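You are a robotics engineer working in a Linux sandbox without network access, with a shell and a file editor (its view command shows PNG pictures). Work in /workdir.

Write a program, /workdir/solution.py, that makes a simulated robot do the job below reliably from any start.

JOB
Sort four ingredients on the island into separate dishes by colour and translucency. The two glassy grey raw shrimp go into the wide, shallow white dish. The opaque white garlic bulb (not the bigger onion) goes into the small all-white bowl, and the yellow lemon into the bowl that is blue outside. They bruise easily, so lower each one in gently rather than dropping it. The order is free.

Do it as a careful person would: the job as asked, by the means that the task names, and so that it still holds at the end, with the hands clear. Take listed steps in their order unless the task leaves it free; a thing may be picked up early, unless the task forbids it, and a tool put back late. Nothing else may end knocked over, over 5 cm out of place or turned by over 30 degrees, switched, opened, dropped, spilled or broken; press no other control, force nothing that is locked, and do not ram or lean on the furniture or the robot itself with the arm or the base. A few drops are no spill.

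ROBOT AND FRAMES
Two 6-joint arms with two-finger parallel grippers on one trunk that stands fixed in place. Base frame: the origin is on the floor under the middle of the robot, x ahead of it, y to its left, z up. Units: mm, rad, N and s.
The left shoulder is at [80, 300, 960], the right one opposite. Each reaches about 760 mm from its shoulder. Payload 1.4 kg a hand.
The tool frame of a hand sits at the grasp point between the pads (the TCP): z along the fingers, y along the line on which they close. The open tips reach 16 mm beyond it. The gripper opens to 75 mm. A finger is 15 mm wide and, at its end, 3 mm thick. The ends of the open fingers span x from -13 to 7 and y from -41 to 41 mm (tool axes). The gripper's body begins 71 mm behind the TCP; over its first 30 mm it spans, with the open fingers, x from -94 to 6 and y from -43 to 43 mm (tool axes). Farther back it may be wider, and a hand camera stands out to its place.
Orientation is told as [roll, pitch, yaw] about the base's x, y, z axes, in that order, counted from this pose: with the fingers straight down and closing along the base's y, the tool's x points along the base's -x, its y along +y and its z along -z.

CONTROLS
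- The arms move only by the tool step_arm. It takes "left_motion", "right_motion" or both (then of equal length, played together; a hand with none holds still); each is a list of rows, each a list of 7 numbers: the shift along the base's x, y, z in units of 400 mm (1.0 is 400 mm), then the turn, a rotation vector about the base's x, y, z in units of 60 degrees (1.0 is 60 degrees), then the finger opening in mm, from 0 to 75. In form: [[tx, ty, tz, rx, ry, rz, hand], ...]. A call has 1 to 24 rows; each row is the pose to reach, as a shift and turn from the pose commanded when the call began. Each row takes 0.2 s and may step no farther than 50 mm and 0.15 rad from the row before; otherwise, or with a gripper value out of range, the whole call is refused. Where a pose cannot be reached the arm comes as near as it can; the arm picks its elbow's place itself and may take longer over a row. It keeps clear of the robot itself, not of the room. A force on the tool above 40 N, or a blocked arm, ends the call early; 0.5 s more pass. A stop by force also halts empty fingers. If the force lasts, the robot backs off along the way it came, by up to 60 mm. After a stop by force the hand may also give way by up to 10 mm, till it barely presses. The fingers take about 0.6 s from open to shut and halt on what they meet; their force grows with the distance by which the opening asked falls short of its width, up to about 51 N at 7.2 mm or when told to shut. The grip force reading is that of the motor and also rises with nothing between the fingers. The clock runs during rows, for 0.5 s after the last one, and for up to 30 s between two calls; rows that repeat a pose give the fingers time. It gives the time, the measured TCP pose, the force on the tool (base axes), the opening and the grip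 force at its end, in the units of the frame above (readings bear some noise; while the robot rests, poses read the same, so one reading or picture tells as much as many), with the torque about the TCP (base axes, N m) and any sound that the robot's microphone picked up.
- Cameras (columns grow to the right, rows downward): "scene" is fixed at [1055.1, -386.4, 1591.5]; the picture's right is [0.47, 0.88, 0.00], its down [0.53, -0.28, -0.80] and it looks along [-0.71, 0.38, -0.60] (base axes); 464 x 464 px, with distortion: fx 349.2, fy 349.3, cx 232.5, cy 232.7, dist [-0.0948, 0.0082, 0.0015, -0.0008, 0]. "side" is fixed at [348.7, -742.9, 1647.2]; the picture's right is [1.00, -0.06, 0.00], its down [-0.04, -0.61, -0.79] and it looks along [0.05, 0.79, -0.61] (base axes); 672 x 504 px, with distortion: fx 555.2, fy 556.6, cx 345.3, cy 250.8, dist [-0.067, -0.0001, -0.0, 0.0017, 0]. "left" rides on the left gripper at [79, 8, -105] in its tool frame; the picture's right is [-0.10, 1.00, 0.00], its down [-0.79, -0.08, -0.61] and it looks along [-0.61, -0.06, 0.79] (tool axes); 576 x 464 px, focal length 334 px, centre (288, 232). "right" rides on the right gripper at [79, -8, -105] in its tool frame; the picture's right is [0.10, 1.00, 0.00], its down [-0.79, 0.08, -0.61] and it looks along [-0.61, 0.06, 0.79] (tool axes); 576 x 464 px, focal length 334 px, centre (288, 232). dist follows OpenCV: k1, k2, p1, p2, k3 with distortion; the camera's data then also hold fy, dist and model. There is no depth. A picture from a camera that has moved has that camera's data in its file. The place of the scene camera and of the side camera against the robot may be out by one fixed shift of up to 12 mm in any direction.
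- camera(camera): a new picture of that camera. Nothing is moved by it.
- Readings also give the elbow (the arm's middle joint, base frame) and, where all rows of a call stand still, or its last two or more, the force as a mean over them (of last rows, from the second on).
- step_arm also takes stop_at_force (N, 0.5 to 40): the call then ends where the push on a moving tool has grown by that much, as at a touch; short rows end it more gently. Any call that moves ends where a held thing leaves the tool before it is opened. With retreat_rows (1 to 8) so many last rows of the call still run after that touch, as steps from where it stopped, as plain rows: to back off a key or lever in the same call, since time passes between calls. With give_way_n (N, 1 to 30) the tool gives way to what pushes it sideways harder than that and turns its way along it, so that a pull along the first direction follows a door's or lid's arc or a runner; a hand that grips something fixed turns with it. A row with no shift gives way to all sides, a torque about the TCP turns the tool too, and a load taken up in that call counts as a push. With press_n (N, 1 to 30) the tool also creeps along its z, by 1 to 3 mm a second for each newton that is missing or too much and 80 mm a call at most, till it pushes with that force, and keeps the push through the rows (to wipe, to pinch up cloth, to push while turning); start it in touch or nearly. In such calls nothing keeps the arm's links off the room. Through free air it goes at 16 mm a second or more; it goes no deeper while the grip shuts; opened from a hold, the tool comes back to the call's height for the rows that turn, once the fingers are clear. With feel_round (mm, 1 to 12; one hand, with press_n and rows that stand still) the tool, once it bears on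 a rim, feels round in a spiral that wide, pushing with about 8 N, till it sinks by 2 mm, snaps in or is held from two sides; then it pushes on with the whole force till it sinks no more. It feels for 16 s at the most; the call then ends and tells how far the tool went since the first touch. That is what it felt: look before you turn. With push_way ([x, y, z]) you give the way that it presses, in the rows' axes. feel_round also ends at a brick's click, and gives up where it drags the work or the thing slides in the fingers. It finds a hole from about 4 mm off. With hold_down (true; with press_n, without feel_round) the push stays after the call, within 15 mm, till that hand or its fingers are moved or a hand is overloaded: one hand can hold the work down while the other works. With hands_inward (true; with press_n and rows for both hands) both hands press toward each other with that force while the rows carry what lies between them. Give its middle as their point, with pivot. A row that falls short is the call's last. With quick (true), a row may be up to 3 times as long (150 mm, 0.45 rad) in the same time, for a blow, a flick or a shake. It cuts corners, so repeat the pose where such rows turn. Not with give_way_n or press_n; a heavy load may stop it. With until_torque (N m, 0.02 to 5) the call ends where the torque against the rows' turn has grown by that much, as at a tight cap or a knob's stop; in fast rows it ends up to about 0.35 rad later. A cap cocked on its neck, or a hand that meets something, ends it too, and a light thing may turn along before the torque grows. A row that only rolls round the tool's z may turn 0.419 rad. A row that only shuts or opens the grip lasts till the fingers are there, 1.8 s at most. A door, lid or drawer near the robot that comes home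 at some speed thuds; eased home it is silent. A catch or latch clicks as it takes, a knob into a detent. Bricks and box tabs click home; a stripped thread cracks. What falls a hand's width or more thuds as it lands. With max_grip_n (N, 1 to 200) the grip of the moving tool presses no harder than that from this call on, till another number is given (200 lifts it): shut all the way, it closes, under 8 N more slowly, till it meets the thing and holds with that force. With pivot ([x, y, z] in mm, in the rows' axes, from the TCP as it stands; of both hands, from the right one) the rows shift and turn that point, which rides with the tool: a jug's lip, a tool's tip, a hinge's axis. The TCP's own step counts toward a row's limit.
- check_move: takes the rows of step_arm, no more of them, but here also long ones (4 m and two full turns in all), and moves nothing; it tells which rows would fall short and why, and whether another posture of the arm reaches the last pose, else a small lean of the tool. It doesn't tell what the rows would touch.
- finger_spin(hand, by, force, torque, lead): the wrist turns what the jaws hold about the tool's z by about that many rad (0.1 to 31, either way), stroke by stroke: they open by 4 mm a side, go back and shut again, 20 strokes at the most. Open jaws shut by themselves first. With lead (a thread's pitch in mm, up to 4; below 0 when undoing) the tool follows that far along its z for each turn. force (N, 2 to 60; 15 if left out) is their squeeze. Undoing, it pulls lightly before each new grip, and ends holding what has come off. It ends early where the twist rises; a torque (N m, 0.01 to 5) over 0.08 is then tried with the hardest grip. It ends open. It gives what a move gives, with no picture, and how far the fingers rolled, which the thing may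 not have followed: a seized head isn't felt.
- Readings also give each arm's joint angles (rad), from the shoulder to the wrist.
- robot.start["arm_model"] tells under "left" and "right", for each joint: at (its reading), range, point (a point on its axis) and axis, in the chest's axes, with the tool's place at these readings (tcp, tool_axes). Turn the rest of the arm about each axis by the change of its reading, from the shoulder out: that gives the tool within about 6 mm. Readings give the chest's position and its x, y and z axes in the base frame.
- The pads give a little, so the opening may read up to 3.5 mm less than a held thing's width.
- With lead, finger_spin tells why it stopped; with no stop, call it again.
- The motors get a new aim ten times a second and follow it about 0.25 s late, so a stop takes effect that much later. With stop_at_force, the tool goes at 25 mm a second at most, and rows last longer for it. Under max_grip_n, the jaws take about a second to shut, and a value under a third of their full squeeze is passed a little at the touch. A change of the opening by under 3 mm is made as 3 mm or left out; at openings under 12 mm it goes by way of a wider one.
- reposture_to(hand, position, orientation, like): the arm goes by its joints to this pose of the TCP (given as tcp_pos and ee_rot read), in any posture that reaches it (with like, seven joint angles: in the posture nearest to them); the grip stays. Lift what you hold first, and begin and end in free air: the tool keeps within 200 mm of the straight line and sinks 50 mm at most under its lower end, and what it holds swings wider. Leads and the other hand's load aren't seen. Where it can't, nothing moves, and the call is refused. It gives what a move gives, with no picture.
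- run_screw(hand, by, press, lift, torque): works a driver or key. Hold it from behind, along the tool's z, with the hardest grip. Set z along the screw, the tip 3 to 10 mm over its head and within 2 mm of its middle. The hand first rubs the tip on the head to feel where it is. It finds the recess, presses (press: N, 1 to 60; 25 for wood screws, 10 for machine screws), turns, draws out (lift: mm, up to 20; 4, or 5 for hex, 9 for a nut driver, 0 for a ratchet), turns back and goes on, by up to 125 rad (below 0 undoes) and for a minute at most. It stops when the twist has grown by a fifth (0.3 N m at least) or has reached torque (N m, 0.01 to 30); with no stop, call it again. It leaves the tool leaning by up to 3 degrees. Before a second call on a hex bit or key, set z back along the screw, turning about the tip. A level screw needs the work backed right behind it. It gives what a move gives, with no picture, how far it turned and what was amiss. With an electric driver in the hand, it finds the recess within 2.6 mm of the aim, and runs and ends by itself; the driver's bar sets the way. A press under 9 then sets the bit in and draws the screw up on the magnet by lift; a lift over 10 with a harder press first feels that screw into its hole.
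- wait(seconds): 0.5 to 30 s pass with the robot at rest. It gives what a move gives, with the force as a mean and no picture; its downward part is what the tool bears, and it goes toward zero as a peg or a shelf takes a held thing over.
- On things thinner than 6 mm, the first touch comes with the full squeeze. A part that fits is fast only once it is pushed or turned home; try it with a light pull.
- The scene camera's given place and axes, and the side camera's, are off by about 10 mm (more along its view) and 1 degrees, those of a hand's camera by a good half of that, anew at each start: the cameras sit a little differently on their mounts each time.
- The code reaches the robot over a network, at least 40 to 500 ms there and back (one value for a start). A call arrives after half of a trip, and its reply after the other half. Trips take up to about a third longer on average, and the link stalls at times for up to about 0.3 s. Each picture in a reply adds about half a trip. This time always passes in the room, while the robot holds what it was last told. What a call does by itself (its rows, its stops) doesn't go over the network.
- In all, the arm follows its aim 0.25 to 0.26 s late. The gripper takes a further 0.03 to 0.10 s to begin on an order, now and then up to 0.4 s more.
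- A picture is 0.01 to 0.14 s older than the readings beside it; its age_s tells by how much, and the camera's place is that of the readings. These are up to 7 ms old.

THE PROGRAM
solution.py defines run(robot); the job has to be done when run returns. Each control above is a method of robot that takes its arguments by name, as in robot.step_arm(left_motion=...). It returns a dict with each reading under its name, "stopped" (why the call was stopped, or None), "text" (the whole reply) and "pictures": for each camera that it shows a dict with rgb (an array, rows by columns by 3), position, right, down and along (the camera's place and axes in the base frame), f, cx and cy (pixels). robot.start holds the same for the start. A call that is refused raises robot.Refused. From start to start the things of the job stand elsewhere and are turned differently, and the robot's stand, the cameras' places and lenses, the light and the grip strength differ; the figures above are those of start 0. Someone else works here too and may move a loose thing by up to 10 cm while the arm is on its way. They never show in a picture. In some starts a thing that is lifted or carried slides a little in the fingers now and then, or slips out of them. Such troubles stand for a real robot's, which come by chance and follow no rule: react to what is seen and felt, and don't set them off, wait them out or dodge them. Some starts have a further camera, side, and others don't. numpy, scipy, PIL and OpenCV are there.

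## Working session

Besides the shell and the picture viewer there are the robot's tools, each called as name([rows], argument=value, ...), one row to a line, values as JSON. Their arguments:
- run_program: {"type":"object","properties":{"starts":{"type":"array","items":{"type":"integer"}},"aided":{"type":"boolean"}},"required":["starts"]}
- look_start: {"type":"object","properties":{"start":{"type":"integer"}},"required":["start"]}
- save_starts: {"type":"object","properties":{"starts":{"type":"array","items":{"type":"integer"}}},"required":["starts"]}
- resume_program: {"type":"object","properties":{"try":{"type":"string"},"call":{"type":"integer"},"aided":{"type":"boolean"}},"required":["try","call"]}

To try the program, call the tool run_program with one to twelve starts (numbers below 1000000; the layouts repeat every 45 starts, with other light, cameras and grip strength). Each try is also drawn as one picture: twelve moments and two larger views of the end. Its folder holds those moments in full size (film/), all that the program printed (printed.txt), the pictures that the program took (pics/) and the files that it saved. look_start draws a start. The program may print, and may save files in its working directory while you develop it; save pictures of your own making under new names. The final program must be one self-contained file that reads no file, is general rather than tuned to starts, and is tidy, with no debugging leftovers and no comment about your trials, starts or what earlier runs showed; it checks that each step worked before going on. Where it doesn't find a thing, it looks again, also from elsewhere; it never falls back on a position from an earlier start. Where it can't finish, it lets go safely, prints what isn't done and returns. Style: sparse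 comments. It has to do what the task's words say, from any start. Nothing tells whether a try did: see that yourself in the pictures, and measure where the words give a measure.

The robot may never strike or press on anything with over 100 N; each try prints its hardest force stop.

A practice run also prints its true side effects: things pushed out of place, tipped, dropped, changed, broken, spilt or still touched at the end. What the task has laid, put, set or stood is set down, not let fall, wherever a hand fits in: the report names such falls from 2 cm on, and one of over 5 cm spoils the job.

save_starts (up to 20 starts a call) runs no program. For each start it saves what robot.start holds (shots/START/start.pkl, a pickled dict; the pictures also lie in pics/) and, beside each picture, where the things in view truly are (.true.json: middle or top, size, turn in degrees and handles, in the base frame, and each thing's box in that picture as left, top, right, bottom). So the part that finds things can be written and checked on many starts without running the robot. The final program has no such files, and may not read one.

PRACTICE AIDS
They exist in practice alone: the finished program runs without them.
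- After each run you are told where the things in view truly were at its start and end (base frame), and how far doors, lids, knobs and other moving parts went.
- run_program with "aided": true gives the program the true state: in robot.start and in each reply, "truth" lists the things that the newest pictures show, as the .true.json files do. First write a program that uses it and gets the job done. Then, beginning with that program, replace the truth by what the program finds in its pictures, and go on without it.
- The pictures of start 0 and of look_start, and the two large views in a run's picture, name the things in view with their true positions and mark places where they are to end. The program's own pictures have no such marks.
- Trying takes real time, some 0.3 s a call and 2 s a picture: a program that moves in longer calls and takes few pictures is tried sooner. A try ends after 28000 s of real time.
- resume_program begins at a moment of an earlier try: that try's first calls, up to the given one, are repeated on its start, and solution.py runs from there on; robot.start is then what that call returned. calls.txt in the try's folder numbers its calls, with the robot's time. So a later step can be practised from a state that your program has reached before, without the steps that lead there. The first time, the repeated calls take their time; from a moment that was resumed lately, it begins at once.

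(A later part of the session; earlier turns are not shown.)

View /workdir/view/a.png

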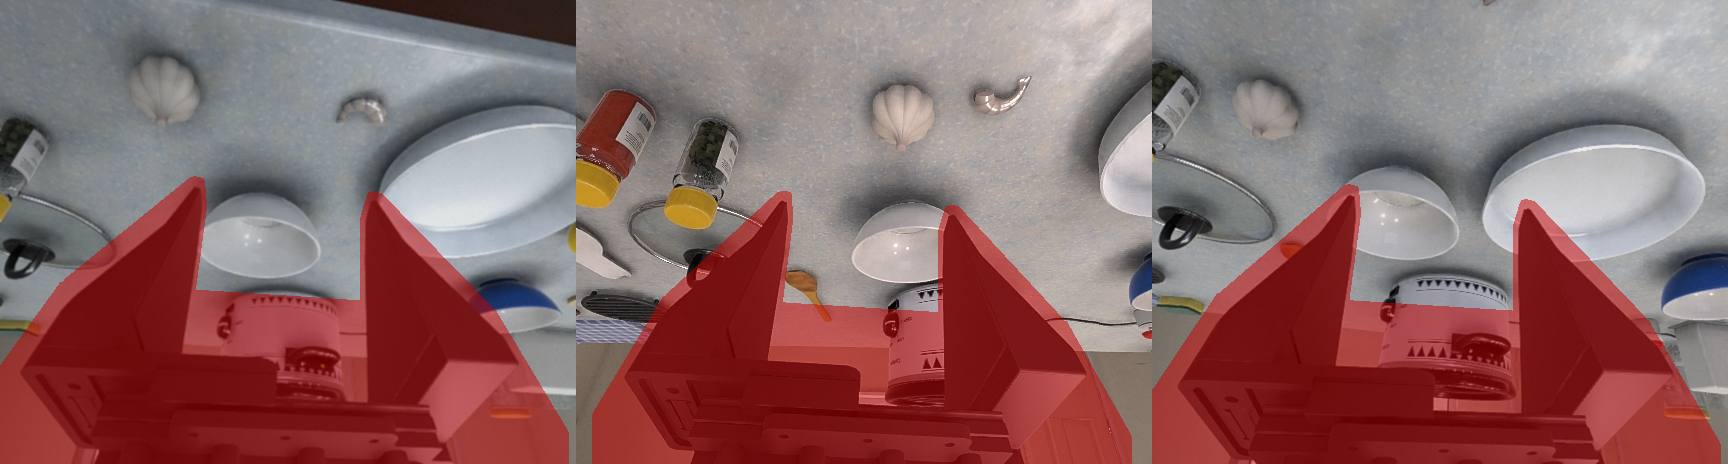

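```bash
cd /workdir && ls -la . src cache runs | head -120 && cat build.sh && cat src/p1_geom.py
```

```text
.:
total 144
drwxr-xr-x 10 agent agent  4096 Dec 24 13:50 .
drwxr-xr-x 22 root  root   4096 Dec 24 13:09 ..
drwxr-xr-x  2 agent agent  4096 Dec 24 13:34 __pycache__
-rw-r--r--  1 agent agent  4265 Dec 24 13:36 ba.py
-rwxr-xr-x  1 agent agent   150 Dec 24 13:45 build.sh
drwxr-xr-x  2 agent agent  4096 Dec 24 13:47 cache
-rw-r--r--  1 agent agent   953 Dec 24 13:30 crops.py
-rw-r--r--  1 agent agent   309 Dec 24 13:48 dv.py
-rw-r--r--  1 agent agent  1640 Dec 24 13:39 kfit.py
-rw-r--r--  1 agent agent  1771 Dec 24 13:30 kin.py
-rw-r--r--  1 agent agent   282 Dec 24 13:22 lib0.py
-rw-r--r--  1 agent agent 29412 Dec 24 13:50 main.py
-rw-r--r--  1 agent agent   515 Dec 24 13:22 mont.py
-rw-r--r--  1 agent agent  2547 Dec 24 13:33 mot.py
drwxr-xr-x  2 agent agent  4096 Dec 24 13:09 pics
-rw-r--r--  1 agent agent  1499 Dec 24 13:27 plan.py
-rw-r--r--  1 agent agent   751 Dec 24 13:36 reg.py
drwxr-xr-x 14 agent agent  4096 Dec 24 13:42 runs
drwxr-xr-x 61 agent agent  4096 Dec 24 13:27 shots
-rw-r--r--  1 agent agent   663 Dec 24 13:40 solution.py
drwxr-xr-x  2 agent agent  4096 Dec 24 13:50 src
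drwxr-xr-x  3 agent agent  4096 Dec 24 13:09 start0
-rw-r--r--  1 agent agent   549 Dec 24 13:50 t_prep.py
-rw-r--r--  1 agent agent  1589 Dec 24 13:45 t_reg.py
-rw-r--r--  1 agent agent  1678 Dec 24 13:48 t_shape.py
-rw-r--r--  1 agent agent   687 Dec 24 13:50 t_ves.py
drwxr-xr-x  2 agent agent  4096 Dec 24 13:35 view
-rw-r--r--  1 agent agent  1222 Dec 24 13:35 viz.py

cache:
total 199576
drwxr-xr-x  2 agent agent     4096 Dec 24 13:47 .
drwxr-xr-x 10 agent agent     4096 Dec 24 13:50 ..
-rw-r--r--  1 agent agent 32263172 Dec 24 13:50 005_start0.pkl
-rw-r--r--  1 agent agent 17205327 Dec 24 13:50 006_start14.pkl
-rw-r--r--  1 agent agent 17211281 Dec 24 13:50 006_start17.pkl
-rw-r--r--  1 agent agent 17216992 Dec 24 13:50 006_start22.pkl
-rw-r--r--  1 agent agent 17196722 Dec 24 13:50 006_start3.pkl
-rw-r--r--  1 agent agent 17204301 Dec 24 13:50 006_start35.pkl
-rw-r--r--  1 agent agent 17207658 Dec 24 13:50 006_start37.pkl
-rw-r--r--  1 agent agent 17204091 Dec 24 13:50 006_start41.pkl
-rw-r--r--  1 agent agent 17209179 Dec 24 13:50 006_start5.pkl
-rw-r--r--  1 agent agent 17207217 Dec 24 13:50 006_start56.pkl
-rw-r--r--  1 agent agent 17210029 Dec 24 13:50 006_start6.pkl

runs:
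total 56
drwxr-xr-x 14 agent agent 4096 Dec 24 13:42 .
drwxr-xr-x 10 agent agent 4096 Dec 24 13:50 ..
drwxr-xr-x  4 agent agent 4096 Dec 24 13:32 004_start0
drwxr-xr-x  4 agent agent 4096 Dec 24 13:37 005_start0
drwxr-xr-x  4 agent agent 4096 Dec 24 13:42 006_start14
drwxr-xr-x  4 agent agent 4096 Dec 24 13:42 006_start17
drwxr-xr-x  4 agent agent 4096 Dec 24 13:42 006_start22
drwxr-xr-x  4 agent agent 4096 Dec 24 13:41 006_start3
drwxr-xr-x  4 agent agent 4096 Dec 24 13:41 006_start35
drwxr-xr-x  4 agent agent 4096 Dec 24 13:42 006_start37
drwxr-xr-x  4 agent agent 4096 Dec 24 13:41 006_start41
drwxr-xr-x  4 agent agent 4096 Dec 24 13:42 006_start5
drwxr-xr-x  4 agent agent 4096 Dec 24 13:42 006_start56
drwxr-xr-x  4 agent agent 4096 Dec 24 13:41 006_start6

src:
total 40
drwxr-xr-x  2 agent agent  4096 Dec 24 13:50 .
drwxr-xr-x 10 agent agent  4096 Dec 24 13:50 ..
-rw-r--r--  1 agent agent 14086 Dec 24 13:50 p1_geom.py
-rw-r--r--  1 agent agent 15324 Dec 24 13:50 p2_find.py
#!/bin/bash
cd /workdir; python3 - <<'P'
import glob
open('main.py','w').write('\n\n'.join(open(f).read() for f in sorted(glob.glob('src/p*.py'))))
P
"""Sorts two shrimp, a garlic bulb and a lemon into their dishes.

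The hand cameras are located by matching the counter's speckles from picture to
picture, which also calibrates the arms. Each ingredient is then found, gripped,
lowered into its dish and checked there.
"""
from dataclasses import dataclass

import cv2
import numpy as np
from scipy.optimize import least_squares
from scipy.spatial.transform import Rotation

HANDS = {"left": 1, "right": -1}
COUNTER = 910.0
AREA = np.array([[240.0, -800.0], [960.0, 800.0]])
DOWN = np.diag([-1.0, 1.0, -1.0])
UP = np.array([0.0, 0.0, 1.0])
JOINTS = [0, 1, 3, 4, 5, 6]
TIP = np.array([4.0, 39.6, 16.0])


# ---------------------------------------------------------------- geometry

def turn(vector):
    return cv2.Rodrigues(np.asarray(vector, float))[0]


def turn_vector(matrix):
    return Rotation.from_matrix(matrix).as_rotvec()


def attitude(yaw, pitch, spin=0.0):
    """Tool axes: fingers leaning by pitch toward yaw, then spun about themselves."""
    return turn(UP * yaw) @ turn([0, -pitch, 0]) @ DOWN @ turn(UP * spin)


def heading(angle):
    return np.stack([np.cos(angle), np.sin(angle)], axis=-1)


def at_height(xy, z):
    xy = np.asarray(xy, float)
    return np.concatenate([xy, np.broadcast_to(z, xy.shape[:-1])[..., None]], axis=-1)


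def blur(image, sigma):
    return cv2.GaussianBlur(np.asarray(image, np.float32), (0, 0), sigma)


def grow(mask, radius):
    disc = cv2.getStructuringElement(cv2.MORPH_ELLIPSE, (2 * radius + 1,) * 2)
    return cv2.dilate(mask.astype(np.uint8), disc) > 0


class Chain:
    """Kinematics of one arm, in terms of its readings."""

    def __init__(self, model, chest):
        self.rest = np.array(model["at"])[JOINTS]
        self.low, self.high = np.array(model["range"])[JOINTS].T
        self.points = np.array(model["point"])[JOINTS] + chest
        self.axes = np.array(model["axis"])[JOINTS]
        self.axes /= np.linalg.norm(self.axes, axis=1, keepdims=True)
        self.tcp = np.array(model["tcp"]) + chest
        self.tool = Rotation.from_matrix(np.array(model["tool_axes"]).T).as_matrix()

    def forward(self, q):
        """The tool's place and axes, and each joint's point and axis."""
        rot, shift = np.eye(3), np.zeros(3)
        points, axes = np.empty((6, 3)), np.empty((6, 3))
        for i in range(6):
            points[i], axes[i] = rot @ self.points[i] + shift, rot @ self.axes[i]
            rot = rot @ turn(self.axes[i] * (q[i] - self.rest[i]))
            shift = points[i] - rot @ self.points[i]
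        return rot @ self.tcp + shift, rot @ self.tool, points, axes


class Camera:
    def __init__(self, pos, rot, focal, centre):
        self.pos, self.rot, self.focal, self.centre = pos, rot, focal, centre

    def moved(self, change):
        return Camera(self.pos + change[:3], turn(change[3:]) @ self.rot, self.focal, self.centre)

    def project(self, points):
        local = (points - self.pos) @ self.rot
        return local[..., :2] / np.maximum(local[..., 2:], 1.0) * self.focal + self.centre

    def rays(self, pixels):
        return at_height((pixels - self.centre) / self.focal, 1.0) @ self.rot.T

    def on_plane(self, pixels, z):
        rays = self.rays(np.asarray(pixels, float))
        return self.pos + rays * ((z - self.pos[2]) / np.minimum(rays[..., 2:], -1e-3))


class Plan:
    """A picture redrawn as a plan of a level plane; rows run along x, columns along y."""

    def __init__(self, camera, shape, z, step, coarsest, box=AREA):
        self.step, self.z = step, z
        self.origin = box[0]
        self._sample(camera, shape, np.ceil((box[1] - box[0]) / 20).astype(int) + 1, 20.0, coarsest)
        seen = np.argwhere(self.valid) * 20.0 + box[0]
        if len(seen) == 0:
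            seen = box[:1]
        low, high = np.maximum(seen.min(0) - 20, box[0]), np.minimum(seen.max(0) + 20, box[1])
        self.origin = np.floor(low / step) * step
        self._sample(camera, shape, np.ceil((high - self.origin) / step).astype(int) + 1, step, coarsest)

    def _sample(self, camera, shape, size, step, coarsest):
        x = (self.origin[0] + step * np.arange(size[0]) - camera.pos[0]).astype(np.float32)[:, None]
        y = (self.origin[1] + step * np.arange(size[1]) - camera.pos[1]).astype(np.float32)[None, :]
        drop = np.float32(self.z - camera.pos[2])
        u, v, depth = (a[0] * x + a[1] * y + a[2] * drop for a in camera.rot.T.astype(np.float32))
        depth = np.maximum(depth, 1)
        self.u = u / depth * np.float32(camera.focal) + np.float32(camera.centre[0])
        self.v = v / depth * np.float32(camera.focal) + np.float32(camera.centre[1])
        self.grain = depth ** 2 / np.float32(camera.focal * max(-drop, 1))
        self.valid = ((self.u > 1) & (self.u < shape[1] - 2) & (self.v > 1) & (self.v < shape[0] - 2)
                      & (self.grain < coarsest) & (drop < 0))

    def draw(self, image):
        return cv2.remap(np.asarray(image, np.float32), self.u, self.v, cv2.INTER_LINEAR)

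    def place(self, cell):
        return self.origin + np.asarray(cell) * self.step

    def cell(self, xy):
        return np.rint((np.asarray(xy) - self.origin) / self.step).astype(int)


# ---------------------------------------------------------------- locating the cameras

# Spread of an arm's unknowns: joint zeros, sag, camera shift and turn, shoulder shift.
SPREAD = np.r_[np.radians([1.2, 1.2, 1.2, 1.5, 2.0, 2.5]), np.radians([0.7] * 4),
               [7.0] * 3, np.radians([0.7] * 3), [3.0] * 3]
JITTER = np.r_[[0.6] * 3, np.radians([0.15] * 3)]


def error_basis(chain, q, camera_pos):
    """How each unknown of an arm shifts and turns its camera."""
    tcp, rot, points, axes = chain.forward(q)
    joints = np.vstack([np.cross(axes, camera_pos - points).T, axes.T])
    load = np.sum(np.cross(tcp - 150 * rot[:, 2] - points, -UP) * axes, axis=1) / 300
    mount = np.kron(np.eye(2), rot)
    return np.hstack([joints, (joints * load)[:, 1:5], mount, np.eye(6)[:, :3]]) * SPREAD


class View:
    """One picture of a hand camera."""

    def __init__(self, picture, hand, chain, q, gap):
        self.hand, self.gap, self.rgb = hand, gap, np.asarray(picture["rgb"])
        axes = np.array([picture["right"], picture["down"], picture["along"]]).T
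        self.read = Camera(np.array(picture["position"], float), Rotation.from_matrix(axes).as_matrix(),
                           picture["f"], np.array([picture["cx"], picture["cy"]]))
        self.camera = self.read
        self.basis = error_basis(chain, q, self.read.pos)
        self.matched = 0
        self.free = np.ones(self.rgb.shape[:2], bool)

    def logs(self):
        return np.log(self.rgb.astype(np.float32) + 5)

    def plan(self, z, step, coarsest=3.0, box=AREA):
        return Plan(self.camera, self.rgb.shape, z, step, coarsest, box)

    def map_speckles(self):
        plan = self.plan(COUNTER, 1.25)
        logs = plan.draw(self.logs())
        warmth, light = logs[..., 0] - logs[..., 2], logs.mean(axis=2)
        detail = np.dstack([blur(warmth, 1.0) - blur(warmth, 5), blur(light, 0.8) - blur(light, 4)])
        busy = blur(np.abs(detail), 2).max(axis=2) > 0.045
        plain = ~grow(busy | ~plan.valid | (light < np.log(60)), 2)
        detail *= plain[..., None]
        strength = np.sqrt(blur(detail ** 2, 8) / (blur(plain, 8)[..., None] + 1e-3)) + 0.002
        self.speckles = (detail / strength).astype(np.float32)
        self.cover = cv2.blur(plain.astype(np.float32), (29, 29))
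        self.corner, self.mapped_with = plan.origin, self.camera


def shared_patches(new, old):
    """Cells of the new view's speckle map that the old one covers too, and the offset between both."""
    offset = np.rint((new.corner - old.corner) / 1.25).astype(int)
    cells = np.argwhere(new.cover[15:-15:16, 15:-15:16] > 0.85) * 16 + 15
    cells = cells[np.all((cells + offset >= 0) & (cells + offset < old.cover.shape), axis=1)]
    return cells[old.cover[tuple((cells + offset).T)] > 0.6], offset


def match_speckles(new, old, search, half=14, most=60):
    """Pixels of the two views that show the same spots of the counter."""
    cells, offset = shared_patches(new, old)
    pad, side = half + search, 2 * search
    field = np.pad(old.speckles, ((pad, pad), (pad, pad), (0, 0)))
    found = []
    for i, j in cells[np.linspace(0, len(cells) - 1, min(most, len(cells))).astype(int)]:
        patch = new.speckles[i - half:i + half + 1, j - half:j + half + 1]
        k, m = offset + (i, j)
        fit = cv2.matchTemplate(field[k:k + 2 * pad + 1, m:m + 2 * pad + 1], patch, cv2.TM_CCORR)
        _, best, _, (b, a) = cv2.minMaxLoc(fit)
        if not (0 < a < side and 0 < b < side) or best <= 0.35 * np.sum(patch ** 2):
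            continue
        before, after = np.array([fit[a - 1, b], fit[a, b - 1]]), np.array([fit[a + 1, b], fit[a, b + 1]])
        shift = np.array([a, b]) - search + 0.5 * (before - after) / (before + after - 2 * best - 1e-6)
        fit[max(0, a - 4):a + 5, max(0, b - 4):b + 5] = 0
        if fit.max() < 0.7 * best:
            found.append(np.r_[i, j, shift])
    found = np.reshape(found, (-1, 4))
    shifts = found[:, 2:]
    allowed = 1.5 + 0.15 * np.linalg.norm(found[:, None, :2] - found[:, :2], axis=2)
    agree = np.linalg.norm(shifts[:, None] - shifts, axis=2) < np.minimum(allowed, 8)
    found = found[agree.sum(axis=1) >= 4]
    here = new.corner + 1.25 * found[:, :2]
    return (new.mapped_with.project(at_height(here, COUNTER)),
            old.mapped_with.project(at_height(here + 1.25 * found[:, 2:], COUNTER)))


def transfer(a, b, pixels_a, pixels_b):
    """Pixel error of carrying counter spots from camera a to b, and its slopes for both."""
    spots = a.on_plane(pixels_a, COUNTER)
    from_a, from_b = spots - a.pos, spots - b.pos
    local = from_b @ b.rot
    slope = (b.rot.T[None, :2] - (local[:, :2] / local[:, 2:])[..., None] * b.rot[:, 2])
    slope *= b.focal / local[:, 2, None, None]
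    along = slope - (slope @ (from_a / from_a[:, 2:])[..., None]) * UP
    slopes = np.concatenate([along, np.cross(from_a[:, None], along),
                             -slope, -np.cross(from_b[:, None], slope)], axis=2)
    return b.project(spots) - pixels_b, slopes


class Atlas:
    """All views, adjusted together with the errors of both arms."""

    def __init__(self):
        self.views, self.links = [], []
        self.unknowns = np.zeros(2 * len(SPREAD))

    def columns(self, hand):
        return np.arange(len(SPREAD)) + len(SPREAD) * list(HANDS).index(hand)

    def errors(self, hand):
        return self.unknowns[self.columns(hand)]

    def add(self, view):
        view.camera = view.read.moved(view.basis @ self.errors(view.hand))
        self.views.append(view)
        self.unknowns = np.r_[self.unknowns, np.zeros(6)]
        settled = sum(v.hand == view.hand and v.matched > 20 for v in self.views) >= 6
        self.link(len(self.views) - 1, 10 if settled else 30)
        self.adjust()

    def link(self, index, search):
        view = self.views[index]
        view.map_speckles()
        earlier = sorted(range(index), key=lambda k: -len(shared_patches(view, self.views[k])[0]))
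        chosen = earlier[:3] + [k for k in earlier[3:] if self.views[k].hand != view.hand][:1]
        for k in chosen:
            pixels = match_speckles(view, self.views[k], search)
            if len(pixels[0]) >= 5:
                self.links.append((index, k, *pixels))
                view.matched += len(pixels[0])
                self.views[k].matched += len(pixels[0])

    def relink(self):
        """Matches all views anew, now that their places are nearly right."""
        self.links = []
        for view in self.views:
            view.matched = 0
        for index in range(len(self.views)):
            self.link(index, 12)
        self.adjust()

    def adjust(self):
        parts = [(np.r_[self.columns(v.hand), 2 * len(SPREAD) + 6 * i + np.arange(6)],
                  np.hstack([v.basis, np.diag(JITTER)])) for i, v in enumerate(self.views)]
        for tolerance in (8.0, 3.0, 1.2, 1.2):
            normal, pull = np.eye(len(self.unknowns)), self.unknowns.copy()
            for a, b, pixels_a, pixels_b in self.links:
                error, slopes = transfer(self.views[a].camera, self.views[b].camera, pixels_a, pixels_b)
                weight = 2.0 / (1 + np.sum(error ** 2, axis=1) / tolerance ** 2)
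                weighted = (slopes * weight[:, None, None]).reshape(-1, 12).T
                block, force = weighted @ slopes.reshape(-1, 12), weighted @ error.ravel()
                ends = ((slice(0, 6), *parts[a]), (slice(6, 12), *parts[b]))
                for rows, columns, basis in ends:
                    pull[columns] += basis.T @ force[rows]
                    for rows2, columns2, basis2 in ends:
                        normal[np.ix_(columns, columns2)] += basis.T @ block[rows, rows2] @ basis2
            self.unknowns = self.unknowns - np.linalg.solve(normal, pull)
            for view, (columns, basis) in zip(self.views, parts):
                view.camera = view.read.moved(basis @ self.unknowns[columns])


def fingertip_pixels(views, expected):
    """The two open fingertips: the topmost spots that are dark in every picture."""
    greys = np.sort([v.rgb.mean(axis=2) for v in views], axis=0)
    backdrop = greys[-min(3, len(views)):].mean(axis=0).astype(np.float32)
    tips = []
    for u, v in np.rint(expected).astype(int):
        window = cv2.resize(backdrop[v - 55:v + 55, u - 55:u + 55], None, fx=4, fy=4)
        dark = window < (np.percentile(window, 3) + np.median(window[:160])) / 2
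        _, labels, stats, _ = cv2.connectedComponentsWithStats(dark.astype(np.uint8))
        if len(stats) < 2:
            return None
        rows, cols = np.nonzero(labels == 1 + np.argmax(stats[1:, cv2.CC_STAT_AREA]))
        top = rows < rows.min() + 8
        if rows.min() == 0:
            return None
        tips.append(np.array([u, v]) - 55.5 + (np.array([cols[top].mean(), rows[top].mean() - 4]) + 0.5) / 4)
    return np.array(tips)
```

```bash
cd /workdir && cat src/p2_find.py
```

```text
# ---------------------------------------------------------------- dishes

# Inner wall of each kind of dish, from the middle to the rim: radius, height over the counter.
WALLS = {
    "dish": np.array([[0, 6], [92, 6], [100, 14], [107, 42]], float),
    "bowl": np.array([[0, 8], [28, 8], [42, 15], [56, 29], [66, 47], [72, 67]], float),
}


@dataclass
class Vessel:
    kind: str
    xy: np.ndarray
    score: float

    @property
    def radius(self):
        return WALLS[self.kind][-1, 0] + 1.5

    @property
    def top(self):
        return COUNTER + WALLS[self.kind][-1, 1]

    def ring(self, radius, z, count=36):
        return at_height(self.xy + radius * heading(np.arange(count) * 2 * np.pi / count), z)

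    def holds(self, xy):
        return np.linalg.norm(xy[:2] - self.xy) < self.radius - 8

    def floor(self, xy):
        return COUNTER + np.interp(np.linalg.norm(xy[..., :2] - self.xy, axis=-1), *WALLS[self.kind].T)


def fill_hull(view, points):
    mask = np.zeros(view.rgb.shape[:2], np.uint8)
    points = points[(points - view.camera.pos) @ view.camera.rot[:, 2] > 10]
    if len(points) > 2:
        cv2.fillConvexPoly(mask, cv2.convexHull(np.int32(np.rint(view.camera.project(points)))), 1)
    return mask > 0


def rim_votes(views, kind, box=AREA, step=2.0):
    """For each place of a dish's middle, the share of its rim that shows as an edge, and how much is in view."""
    radius, z = WALLS[kind][-1] + (1.5, COUNTER)
    reach = int(radius / step) + 4
    low = np.floor(box[0] / step) * step - reach * step
    size = np.ceil((box[1] - low) / step).astype(int) + reach
    total = np.zeros((*size, 3), np.float32)
    for view in views:
        plan = view.plan(z, step, 5.0, np.array([low, low + (size - 2) * step]))
        logs = plan.draw(blur(view.logs(), 0.7))
        valid = ~grow(~plan.valid | (plan.draw(view.free) < 0.5), 2)
        gx, gy = (cv2.Sobel(logs, cv2.CV_32F, *order, scale=1 / 8) for order in ((0, 1), (1, 0)))
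        power = np.mean(gx * gx + gy * gy, axis=2) + 0.015 ** 2
        edges = np.dstack([np.mean(gx * gx - gy * gy, axis=2), np.mean(2 * gx * gy, axis=2), power])
        i, j = np.rint((plan.origin - low) / step).astype(int)
        part = total[i:i + len(valid), j:j + valid.shape[1]]
        part += (edges * (valid / power)[..., None])[:len(part), :part.shape[1]]
    total /= np.maximum(total[..., 2:], 1)
    dx, dy = np.mgrid[-reach:reach + 1, -reach:reach + 1] * step
    ring = np.exp(-0.5 * ((np.hypot(dx, dy) - radius) / 1.6) ** 2)
    angle = 2 * np.arctan2(dy, dx)
    cos, sin, seen = (cv2.filter2D(total[..., k], -1, np.float32(ring * weight / ring.sum()),
                                   borderType=cv2.BORDER_CONSTANT)
                      for k, weight in enumerate((np.cos(angle), np.sin(angle), 1)))
    inner = (slice(reach, -reach),) * 2
    return ((cos + sin) / np.maximum(seen, 0.4))[inner], seen[inner], low + reach * step


def peaks(field, count, least, apart):
    """Cells of the highest local maxima, with their values."""
    top = cv2.dilate(field, np.ones((2 * apart + 1,) * 2, np.uint8))
    cells = np.argwhere((field >= top) & (field > least))
    return sorted(((cell, float(field[tuple(cell)])) for cell in cells), key=lambda peak: -peak[1])[:count]


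def find_rims(views, kind, count, box=AREA):
    votes, _, origin = rim_votes(views, kind, box)
    rims = []
    for cell, score in peaks(votes, count, 0.2, 20):
        near = np.argwhere(votes > 0.8 * score)
        near = near[np.abs(near - cell).max(axis=1) <= 2]
        middle = np.average(near, axis=0, weights=votes[tuple(near.T)] - 0.8 * score)
        rims.append(Vessel(kind, origin + 2.0 * middle, score))
    return rims


def sample(view, points):
    """Colours at those of the points that are in the picture and not behind the gripper."""
    u, v = np.rint(view.camera.project(points)).astype(int).T
    inside = (u >= 0) & (u < view.rgb.shape[1]) & (v >= 0) & (v < view.rgb.shape[0])
    u, v = u[inside], v[inside]
    return np.log(view.rgb[v, u][view.free[v, u]] + 5.0) - view.white


def vessel_colours(views, vessel):
    """How blue the outer wall is, and how light the inside."""
    radius, rise = WALLS[vessel.kind][-2]
    wall, inside = [np.empty((0, 3))], [np.empty((0, 3))]
    for view in views:
        ring = vessel.ring(radius + 3, COUNTER + rise, 72)
        out = at_height(ring[:, :2] - vessel.xy, -0.35 * radius)
        sight = view.camera.pos - ring
        facing = np.sum(out * sight, axis=1) / np.linalg.norm(sight, axis=1) / radius
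        wall.append(sample(view, ring[facing > 0.15]))
        inside.append(sample(view, vessel.ring(0.7 * vessel.radius, vessel.top)))
    wall, inside = np.vstack(wall), np.vstack(inside)
    if len(wall) < 8 or len(inside) < 8:
        return None
    return np.median(wall[:, 2] - wall[:, 0]), np.median(inside.min(axis=1))


def find_vessels(views):
    found = {}
    rims = find_rims(views, "dish", 4) + find_rims(views, "bowl", 6)
    for rim in sorted(rims, key=lambda rim: -rim.score):
        colours = vessel_colours(views, rim)
        if colours is None or colours[1] < -0.25:
            continue
        if any(np.linalg.norm(rim.xy - other.xy) < rim.radius + other.radius - 15 for other in found.values()):
            continue
        found.setdefault("dish" if rim.kind == "dish" else "blue bowl" if colours[0] > 0.4 else "white bowl", rim)
    return found


# ---------------------------------------------------------------- ingredients

@dataclass
class Shape:
    """Ellipsoids about the middle of a thing that lies on a level top, and what colour tells it."""
    middles: np.ndarray
    radii: np.ndarray
    rise: float
    cue: str
    contrast: tuple
    turns: int


SHRIMP_SPINE = np.array([[17.5, -8, 6], [15.5, -2, 7], [11, 3.5, 7], [4.5, 7, 6.6], [-2.5, 8.2, 5.9],
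                         [-9, 6.8, 5], [-14.5, 3.2, 4], [-18.5, -1.5, 3.1], [-21, -6.5, 2.5]])
SHAPES = {
    "shrimp": Shape(at_height(SHRIMP_SPINE[:, :2], 0.0), SHRIMP_SPINE[:, 2:] * [1.1, 1.1, 0.92], 6.5,
                    "pink", (0.028, 0.16), 12),
    "garlic": Shape(np.zeros((1, 3)), np.array([[27.0, 27.0, 21.5]]), 21.0, "pink", (0.02, 0.16), 1),
    "lemon": Shape(np.zeros((1, 3)), np.array([[38.5, 29.0, 28.5]]), 28.5, "yellow", (0.6, 1.2), 4),
}


@dataclass
class Thing:
    kind: str
    pos: np.ndarray
    yaw: float = 0.0
    flip: int = 1
    score: float = 0.0

    @property
    def rot(self):
        return turn(UP * self.yaw) * [1, self.flip, self.flip]

    def outside(self, origin, rays):
        """By how many mm each ray passes the thing."""
        shape = SHAPES[self.kind]
        start = ((origin - self.pos) @ self.rot - shape.middles) / shape.radii
        rays = rays @ self.rot
        along = rays @ (start / shape.radii).T
        miss = np.sum(start ** 2, axis=1) - along ** 2 / (rays ** 2 @ shape.radii.T ** -2.0)
        return np.min((np.sqrt(np.maximum(miss, 0)) - 1) * shape.radii[:, 1], axis=1)

    def skin(self):
        shape = SHAPES[self.kind]
        ball = ball_points(14 if self.kind == "shrimp" else 120)
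        return self.pos + (shape.middles[:, None] + shape.radii[:, None] * ball).reshape(-1, 3) @ self.rot.T


def ball_points(count):
    z = np.linspace(-1, 1, count)
    return at_height(heading(2.39996 * np.arange(count)) * np.sqrt(1 - z ** 2)[:, None], z)


def read_colours(view):
    """Stores the counter's colour, and maps of pinkness and yellowness with where they can be trusted."""
    logs = blur(view.logs(), 0.8)
    pale = view.free & (np.ptp(logs, axis=2) < 0.35) & (logs.min(axis=2) > np.log(70))
    view.white = np.median(logs[pale], axis=0) if pale.any() else np.full(3, 5.0)
    red, green, blue = np.moveaxis(logs - view.white, 2, 0)
    pink = red - green - 0.35 * (green - blue)
    vivid = np.ptp(logs - view.white, axis=2) > 0.4
    yellow = np.clip((green - blue - 0.45) / 0.4, 0, 1) * np.clip((0.42 - red + green) / 0.1, 0, 1) \
        * np.clip((red - green + 0.1) / 0.1, 0, 1) * (green > -1.1)
    view.cues = {"pink": (np.clip(pink, -0.06, 0.14), view.free & ~grow(vivid | (green < -1.0), 2)),
                 "yellow": (yellow, view.free)}


def support(xy, vessels):
    return next((float(v.floor(xy)) for v in vessels if v.holds(xy)), COUNTER)


def unhidden(view, xy, vessels):
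    """Pixels in which no wall of a dish stands before a thing at that place."""
    clear = np.ones(view.rgb.shape[:2], bool)
    for vessel in vessels:
        rim = vessel.ring(vessel.radius + 2, vessel.top)
        if vessel.holds(xy):
            clear &= fill_hull(view, vessel.ring(vessel.radius - 3, vessel.top))
        elif (vessel.xy - xy) @ (view.camera.pos[:2] - xy) > 0:
            walls = [vessel.ring(r + 5, COUNTER + rise - 3) for r, rise in WALLS[vessel.kind][1:]]
            clear &= ~fill_hull(view, np.vstack([rim, *walls]))
    return clear


class Window:
    """The pixels round one place in one view, against which a thing's outline is tried."""

    def __init__(self, view, kind, pos, vessels):
        shape = SHAPES[kind]
        cue, usable = view.cues[shape.cue]
        self.origin = view.camera.pos
        distance = np.linalg.norm(pos - self.origin)
        self.pixel = distance / view.camera.focal
        reach = np.max(np.linalg.norm(shape.middles, axis=1) + shape.radii[:, 0]) + 16
        stride = max(1, int(round(reach / self.pixel / 26)))
        span = np.arange(-int(1.5 * reach / self.pixel), 1.5 * reach / self.pixel, stride).astype(int)
        pixels = np.stack(np.meshgrid(span, span), -1).reshape(-1, 2) + np.int32(view.camera.project(pos))
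        rays = view.camera.rays(pixels)
        rays /= np.linalg.norm(rays, axis=1, keepdims=True)
        near = np.linalg.norm(np.cross(rays, pos - self.origin), axis=1) < reach
        pixels, self.all_rays = pixels[near], rays[near]
        u, v = np.clip(pixels, 0, np.array(cue.shape[::-1]) - 1).T
        self.used = (u == pixels[:, 0]) & (v == pixels[:, 1]) & (usable & unhidden(view, pos[:2], vessels))[v, u]
        self.rays, self.values = self.all_rays[self.used], cue[v, u][self.used].astype(float)

    def regress(self, thing):
        """Misfit of each pixel, the outline's correlation with the picture, and its contrast."""
        inside = 0.5 - 0.5 * np.tanh(thing.outside(self.origin, self.rays) / (0.8 + self.pixel))
        inside, values = inside - inside.mean(), self.values - self.values.mean()
        contrast = max(inside @ values, 0) / (inside @ inside + 1e-6)
        misfit = (values - contrast * inside) / (np.linalg.norm(values) + 1e-6)
        return misfit, np.sqrt(max(0, 1 - misfit @ misfit)) if contrast > 0 else 0.0, contrast

    def shown(self, thing):
        """The share of the thing that can be seen, and the share of its surroundings."""
        inside = thing.outside(self.origin, self.all_rays) < 0
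        return min(self.used[inside].sum() / max(inside.sum(), 1), 1.5 * self.used[~inside].mean())


def fit_thing(view, kind, xy, vessels):
    shape = SHAPES[kind]
    z = support(xy, vessels) + shape.rise
    window = Window(view, kind, np.r_[xy, z], vessels)
    if window.used.mean() < 0.3:
        return None
    if kind == "shrimp":
        yaws = np.arange(shape.turns) * 2 * np.pi / shape.turns
        tries = [Thing(kind, np.r_[xy, z], yaw, flip) for yaw in yaws for flip in (1, -1)]
        tries = [Thing(kind, t.pos - t.rot @ (6, 3, 0), t.yaw, t.flip) for t in tries]
    else:
        tries = [Thing(kind, np.r_[xy, z], yaw) for yaw in np.arange(shape.turns) * np.pi / shape.turns]
    fits = []
    for start in sorted(tries, key=lambda t: -window.regress(t)[1])[:2 if kind == "shrimp" else 1]:
        if window.regress(start)[1] < 0.3:
            continue

        def placed(x):
            return Thing(kind, start.pos + (x[0], x[1], 0), start.yaw + x[2] / 20, start.flip)

        best = least_squares(lambda x: np.r_[window.regress(placed(x))[0], 0.002 * x], np.zeros(3),
                             method="lm", x_scale=5.0, ftol=1e-3, max_nfev=60)
        fits.append(placed(best.x))
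    return max(fits, key=lambda t: window.regress(t)[1], default=None)


def likeness(view, thing, vessels):
    """How well the picture shows the thing there, from 0 to 1; None if the place is out of sight."""
    local = (thing.pos - view.camera.pos) @ view.camera.rot
    if local[2] < 50 or np.abs(local[:2]).max() > local[2] or np.linalg.norm(local) > 620:
        return None
    window = Window(view, thing.kind, thing.pos, vessels)
    if window.shown(thing) < 0.55:
        return None
    _, correlation, contrast = window.regress(thing)
    low, high = SHAPES[thing.kind].contrast
    return correlation * min(1, contrast / low) * (contrast < high)


def spots(view, kind, vessels, box):
    """Places where the thing's colour stands out at about its size."""
    shape = SHAPES[kind]
    cue, usable = view.cues[shape.cue]
    plan = view.plan(COUNTER + shape.rise + 2, 2.5, 4.0, box)
    weight = np.float32(plan.valid & (plan.draw(usable) > 0.9))
    values = plan.draw(cue) * weight
    sigma = 2.4 if kind == "shrimp" else 6.0
    near, wide = blur(weight, sigma), blur(weight, 3 * sigma)
    response = (blur(values, sigma) / (near + 1e-3) - blur(values, 3 * sigma) / (wide + 1e-3)) * (near > 0.6)
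    return [plan.place(cell) for cell, _ in peaks(np.float32(response), 5, 0.3 * shape.contrast[0], 6)]


def find_things(views, kind, vessels, box=AREA):
    """Things of that kind on which the views agree, the surest first."""
    fits = []
    for view in views:
        for xy in spots(view, kind, vessels, box):
            thing = fit_thing(view, kind, xy, vessels)
            if thing is not None:
                thing.score = likeness(view, thing, vessels) or 0.0
                fits.append(thing)
    distinct = []
    for thing in sorted(fits, key=lambda t: -t.score):
        if thing.score > 0.55 and all(np.linalg.norm(thing.pos - t.pos) > 20 for t in distinct):
            distinct.append(thing)
    for thing in distinct:
        scores = sorted((s for s in (likeness(view, thing, vessels) for view in views) if s is not None), reverse=True)
        thing.all = scores
        thing.score = float(np.mean(scores[:max(2, (2 * len(scores) + 2) // 3)]))
    return sorted(distinct, key=lambda t: -t.score)


# ---------------------------------------------------------------- the gripper

# Sections of a finger: z, front x, thickness.
FINGER = np.array([[16, -6, 3], [0, -15, 6.5], [-10, -23, 10], [-46, -52, 24], [-48, -75, 24], [-60, -75, 24]], float)


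def finger_corners(gap, side, sections=FINGER):
    return np.array([[x, side * (gap / 2 + y), z] for z, front, thick in sections
                     for x in (front, 7) for y in (0, thick)])


def box_corners(low, high):
    return np.array([[x, y, z] for x in (low[0], high[0]) for y in (low[1], high[1]) for z in (low[2], high[2])], float)


def mask_gripper(view, pos, rot):
    parts = [finger_corners(view.gap, side, FINGER[:4]) for side in (1, -1)]
    parts.append(box_corners((-75, -62, -80), (7, 62, -47)))
    hidden = np.any([fill_hull(view, pos + part @ rot.T) for part in parts], axis=0)
    hidden = np.maximum.accumulate(hidden & (np.arange(len(hidden)) > 0.72 * len(hidden))[:, None], axis=0) | hidden
    view.free = ~grow(hidden, 4)
```

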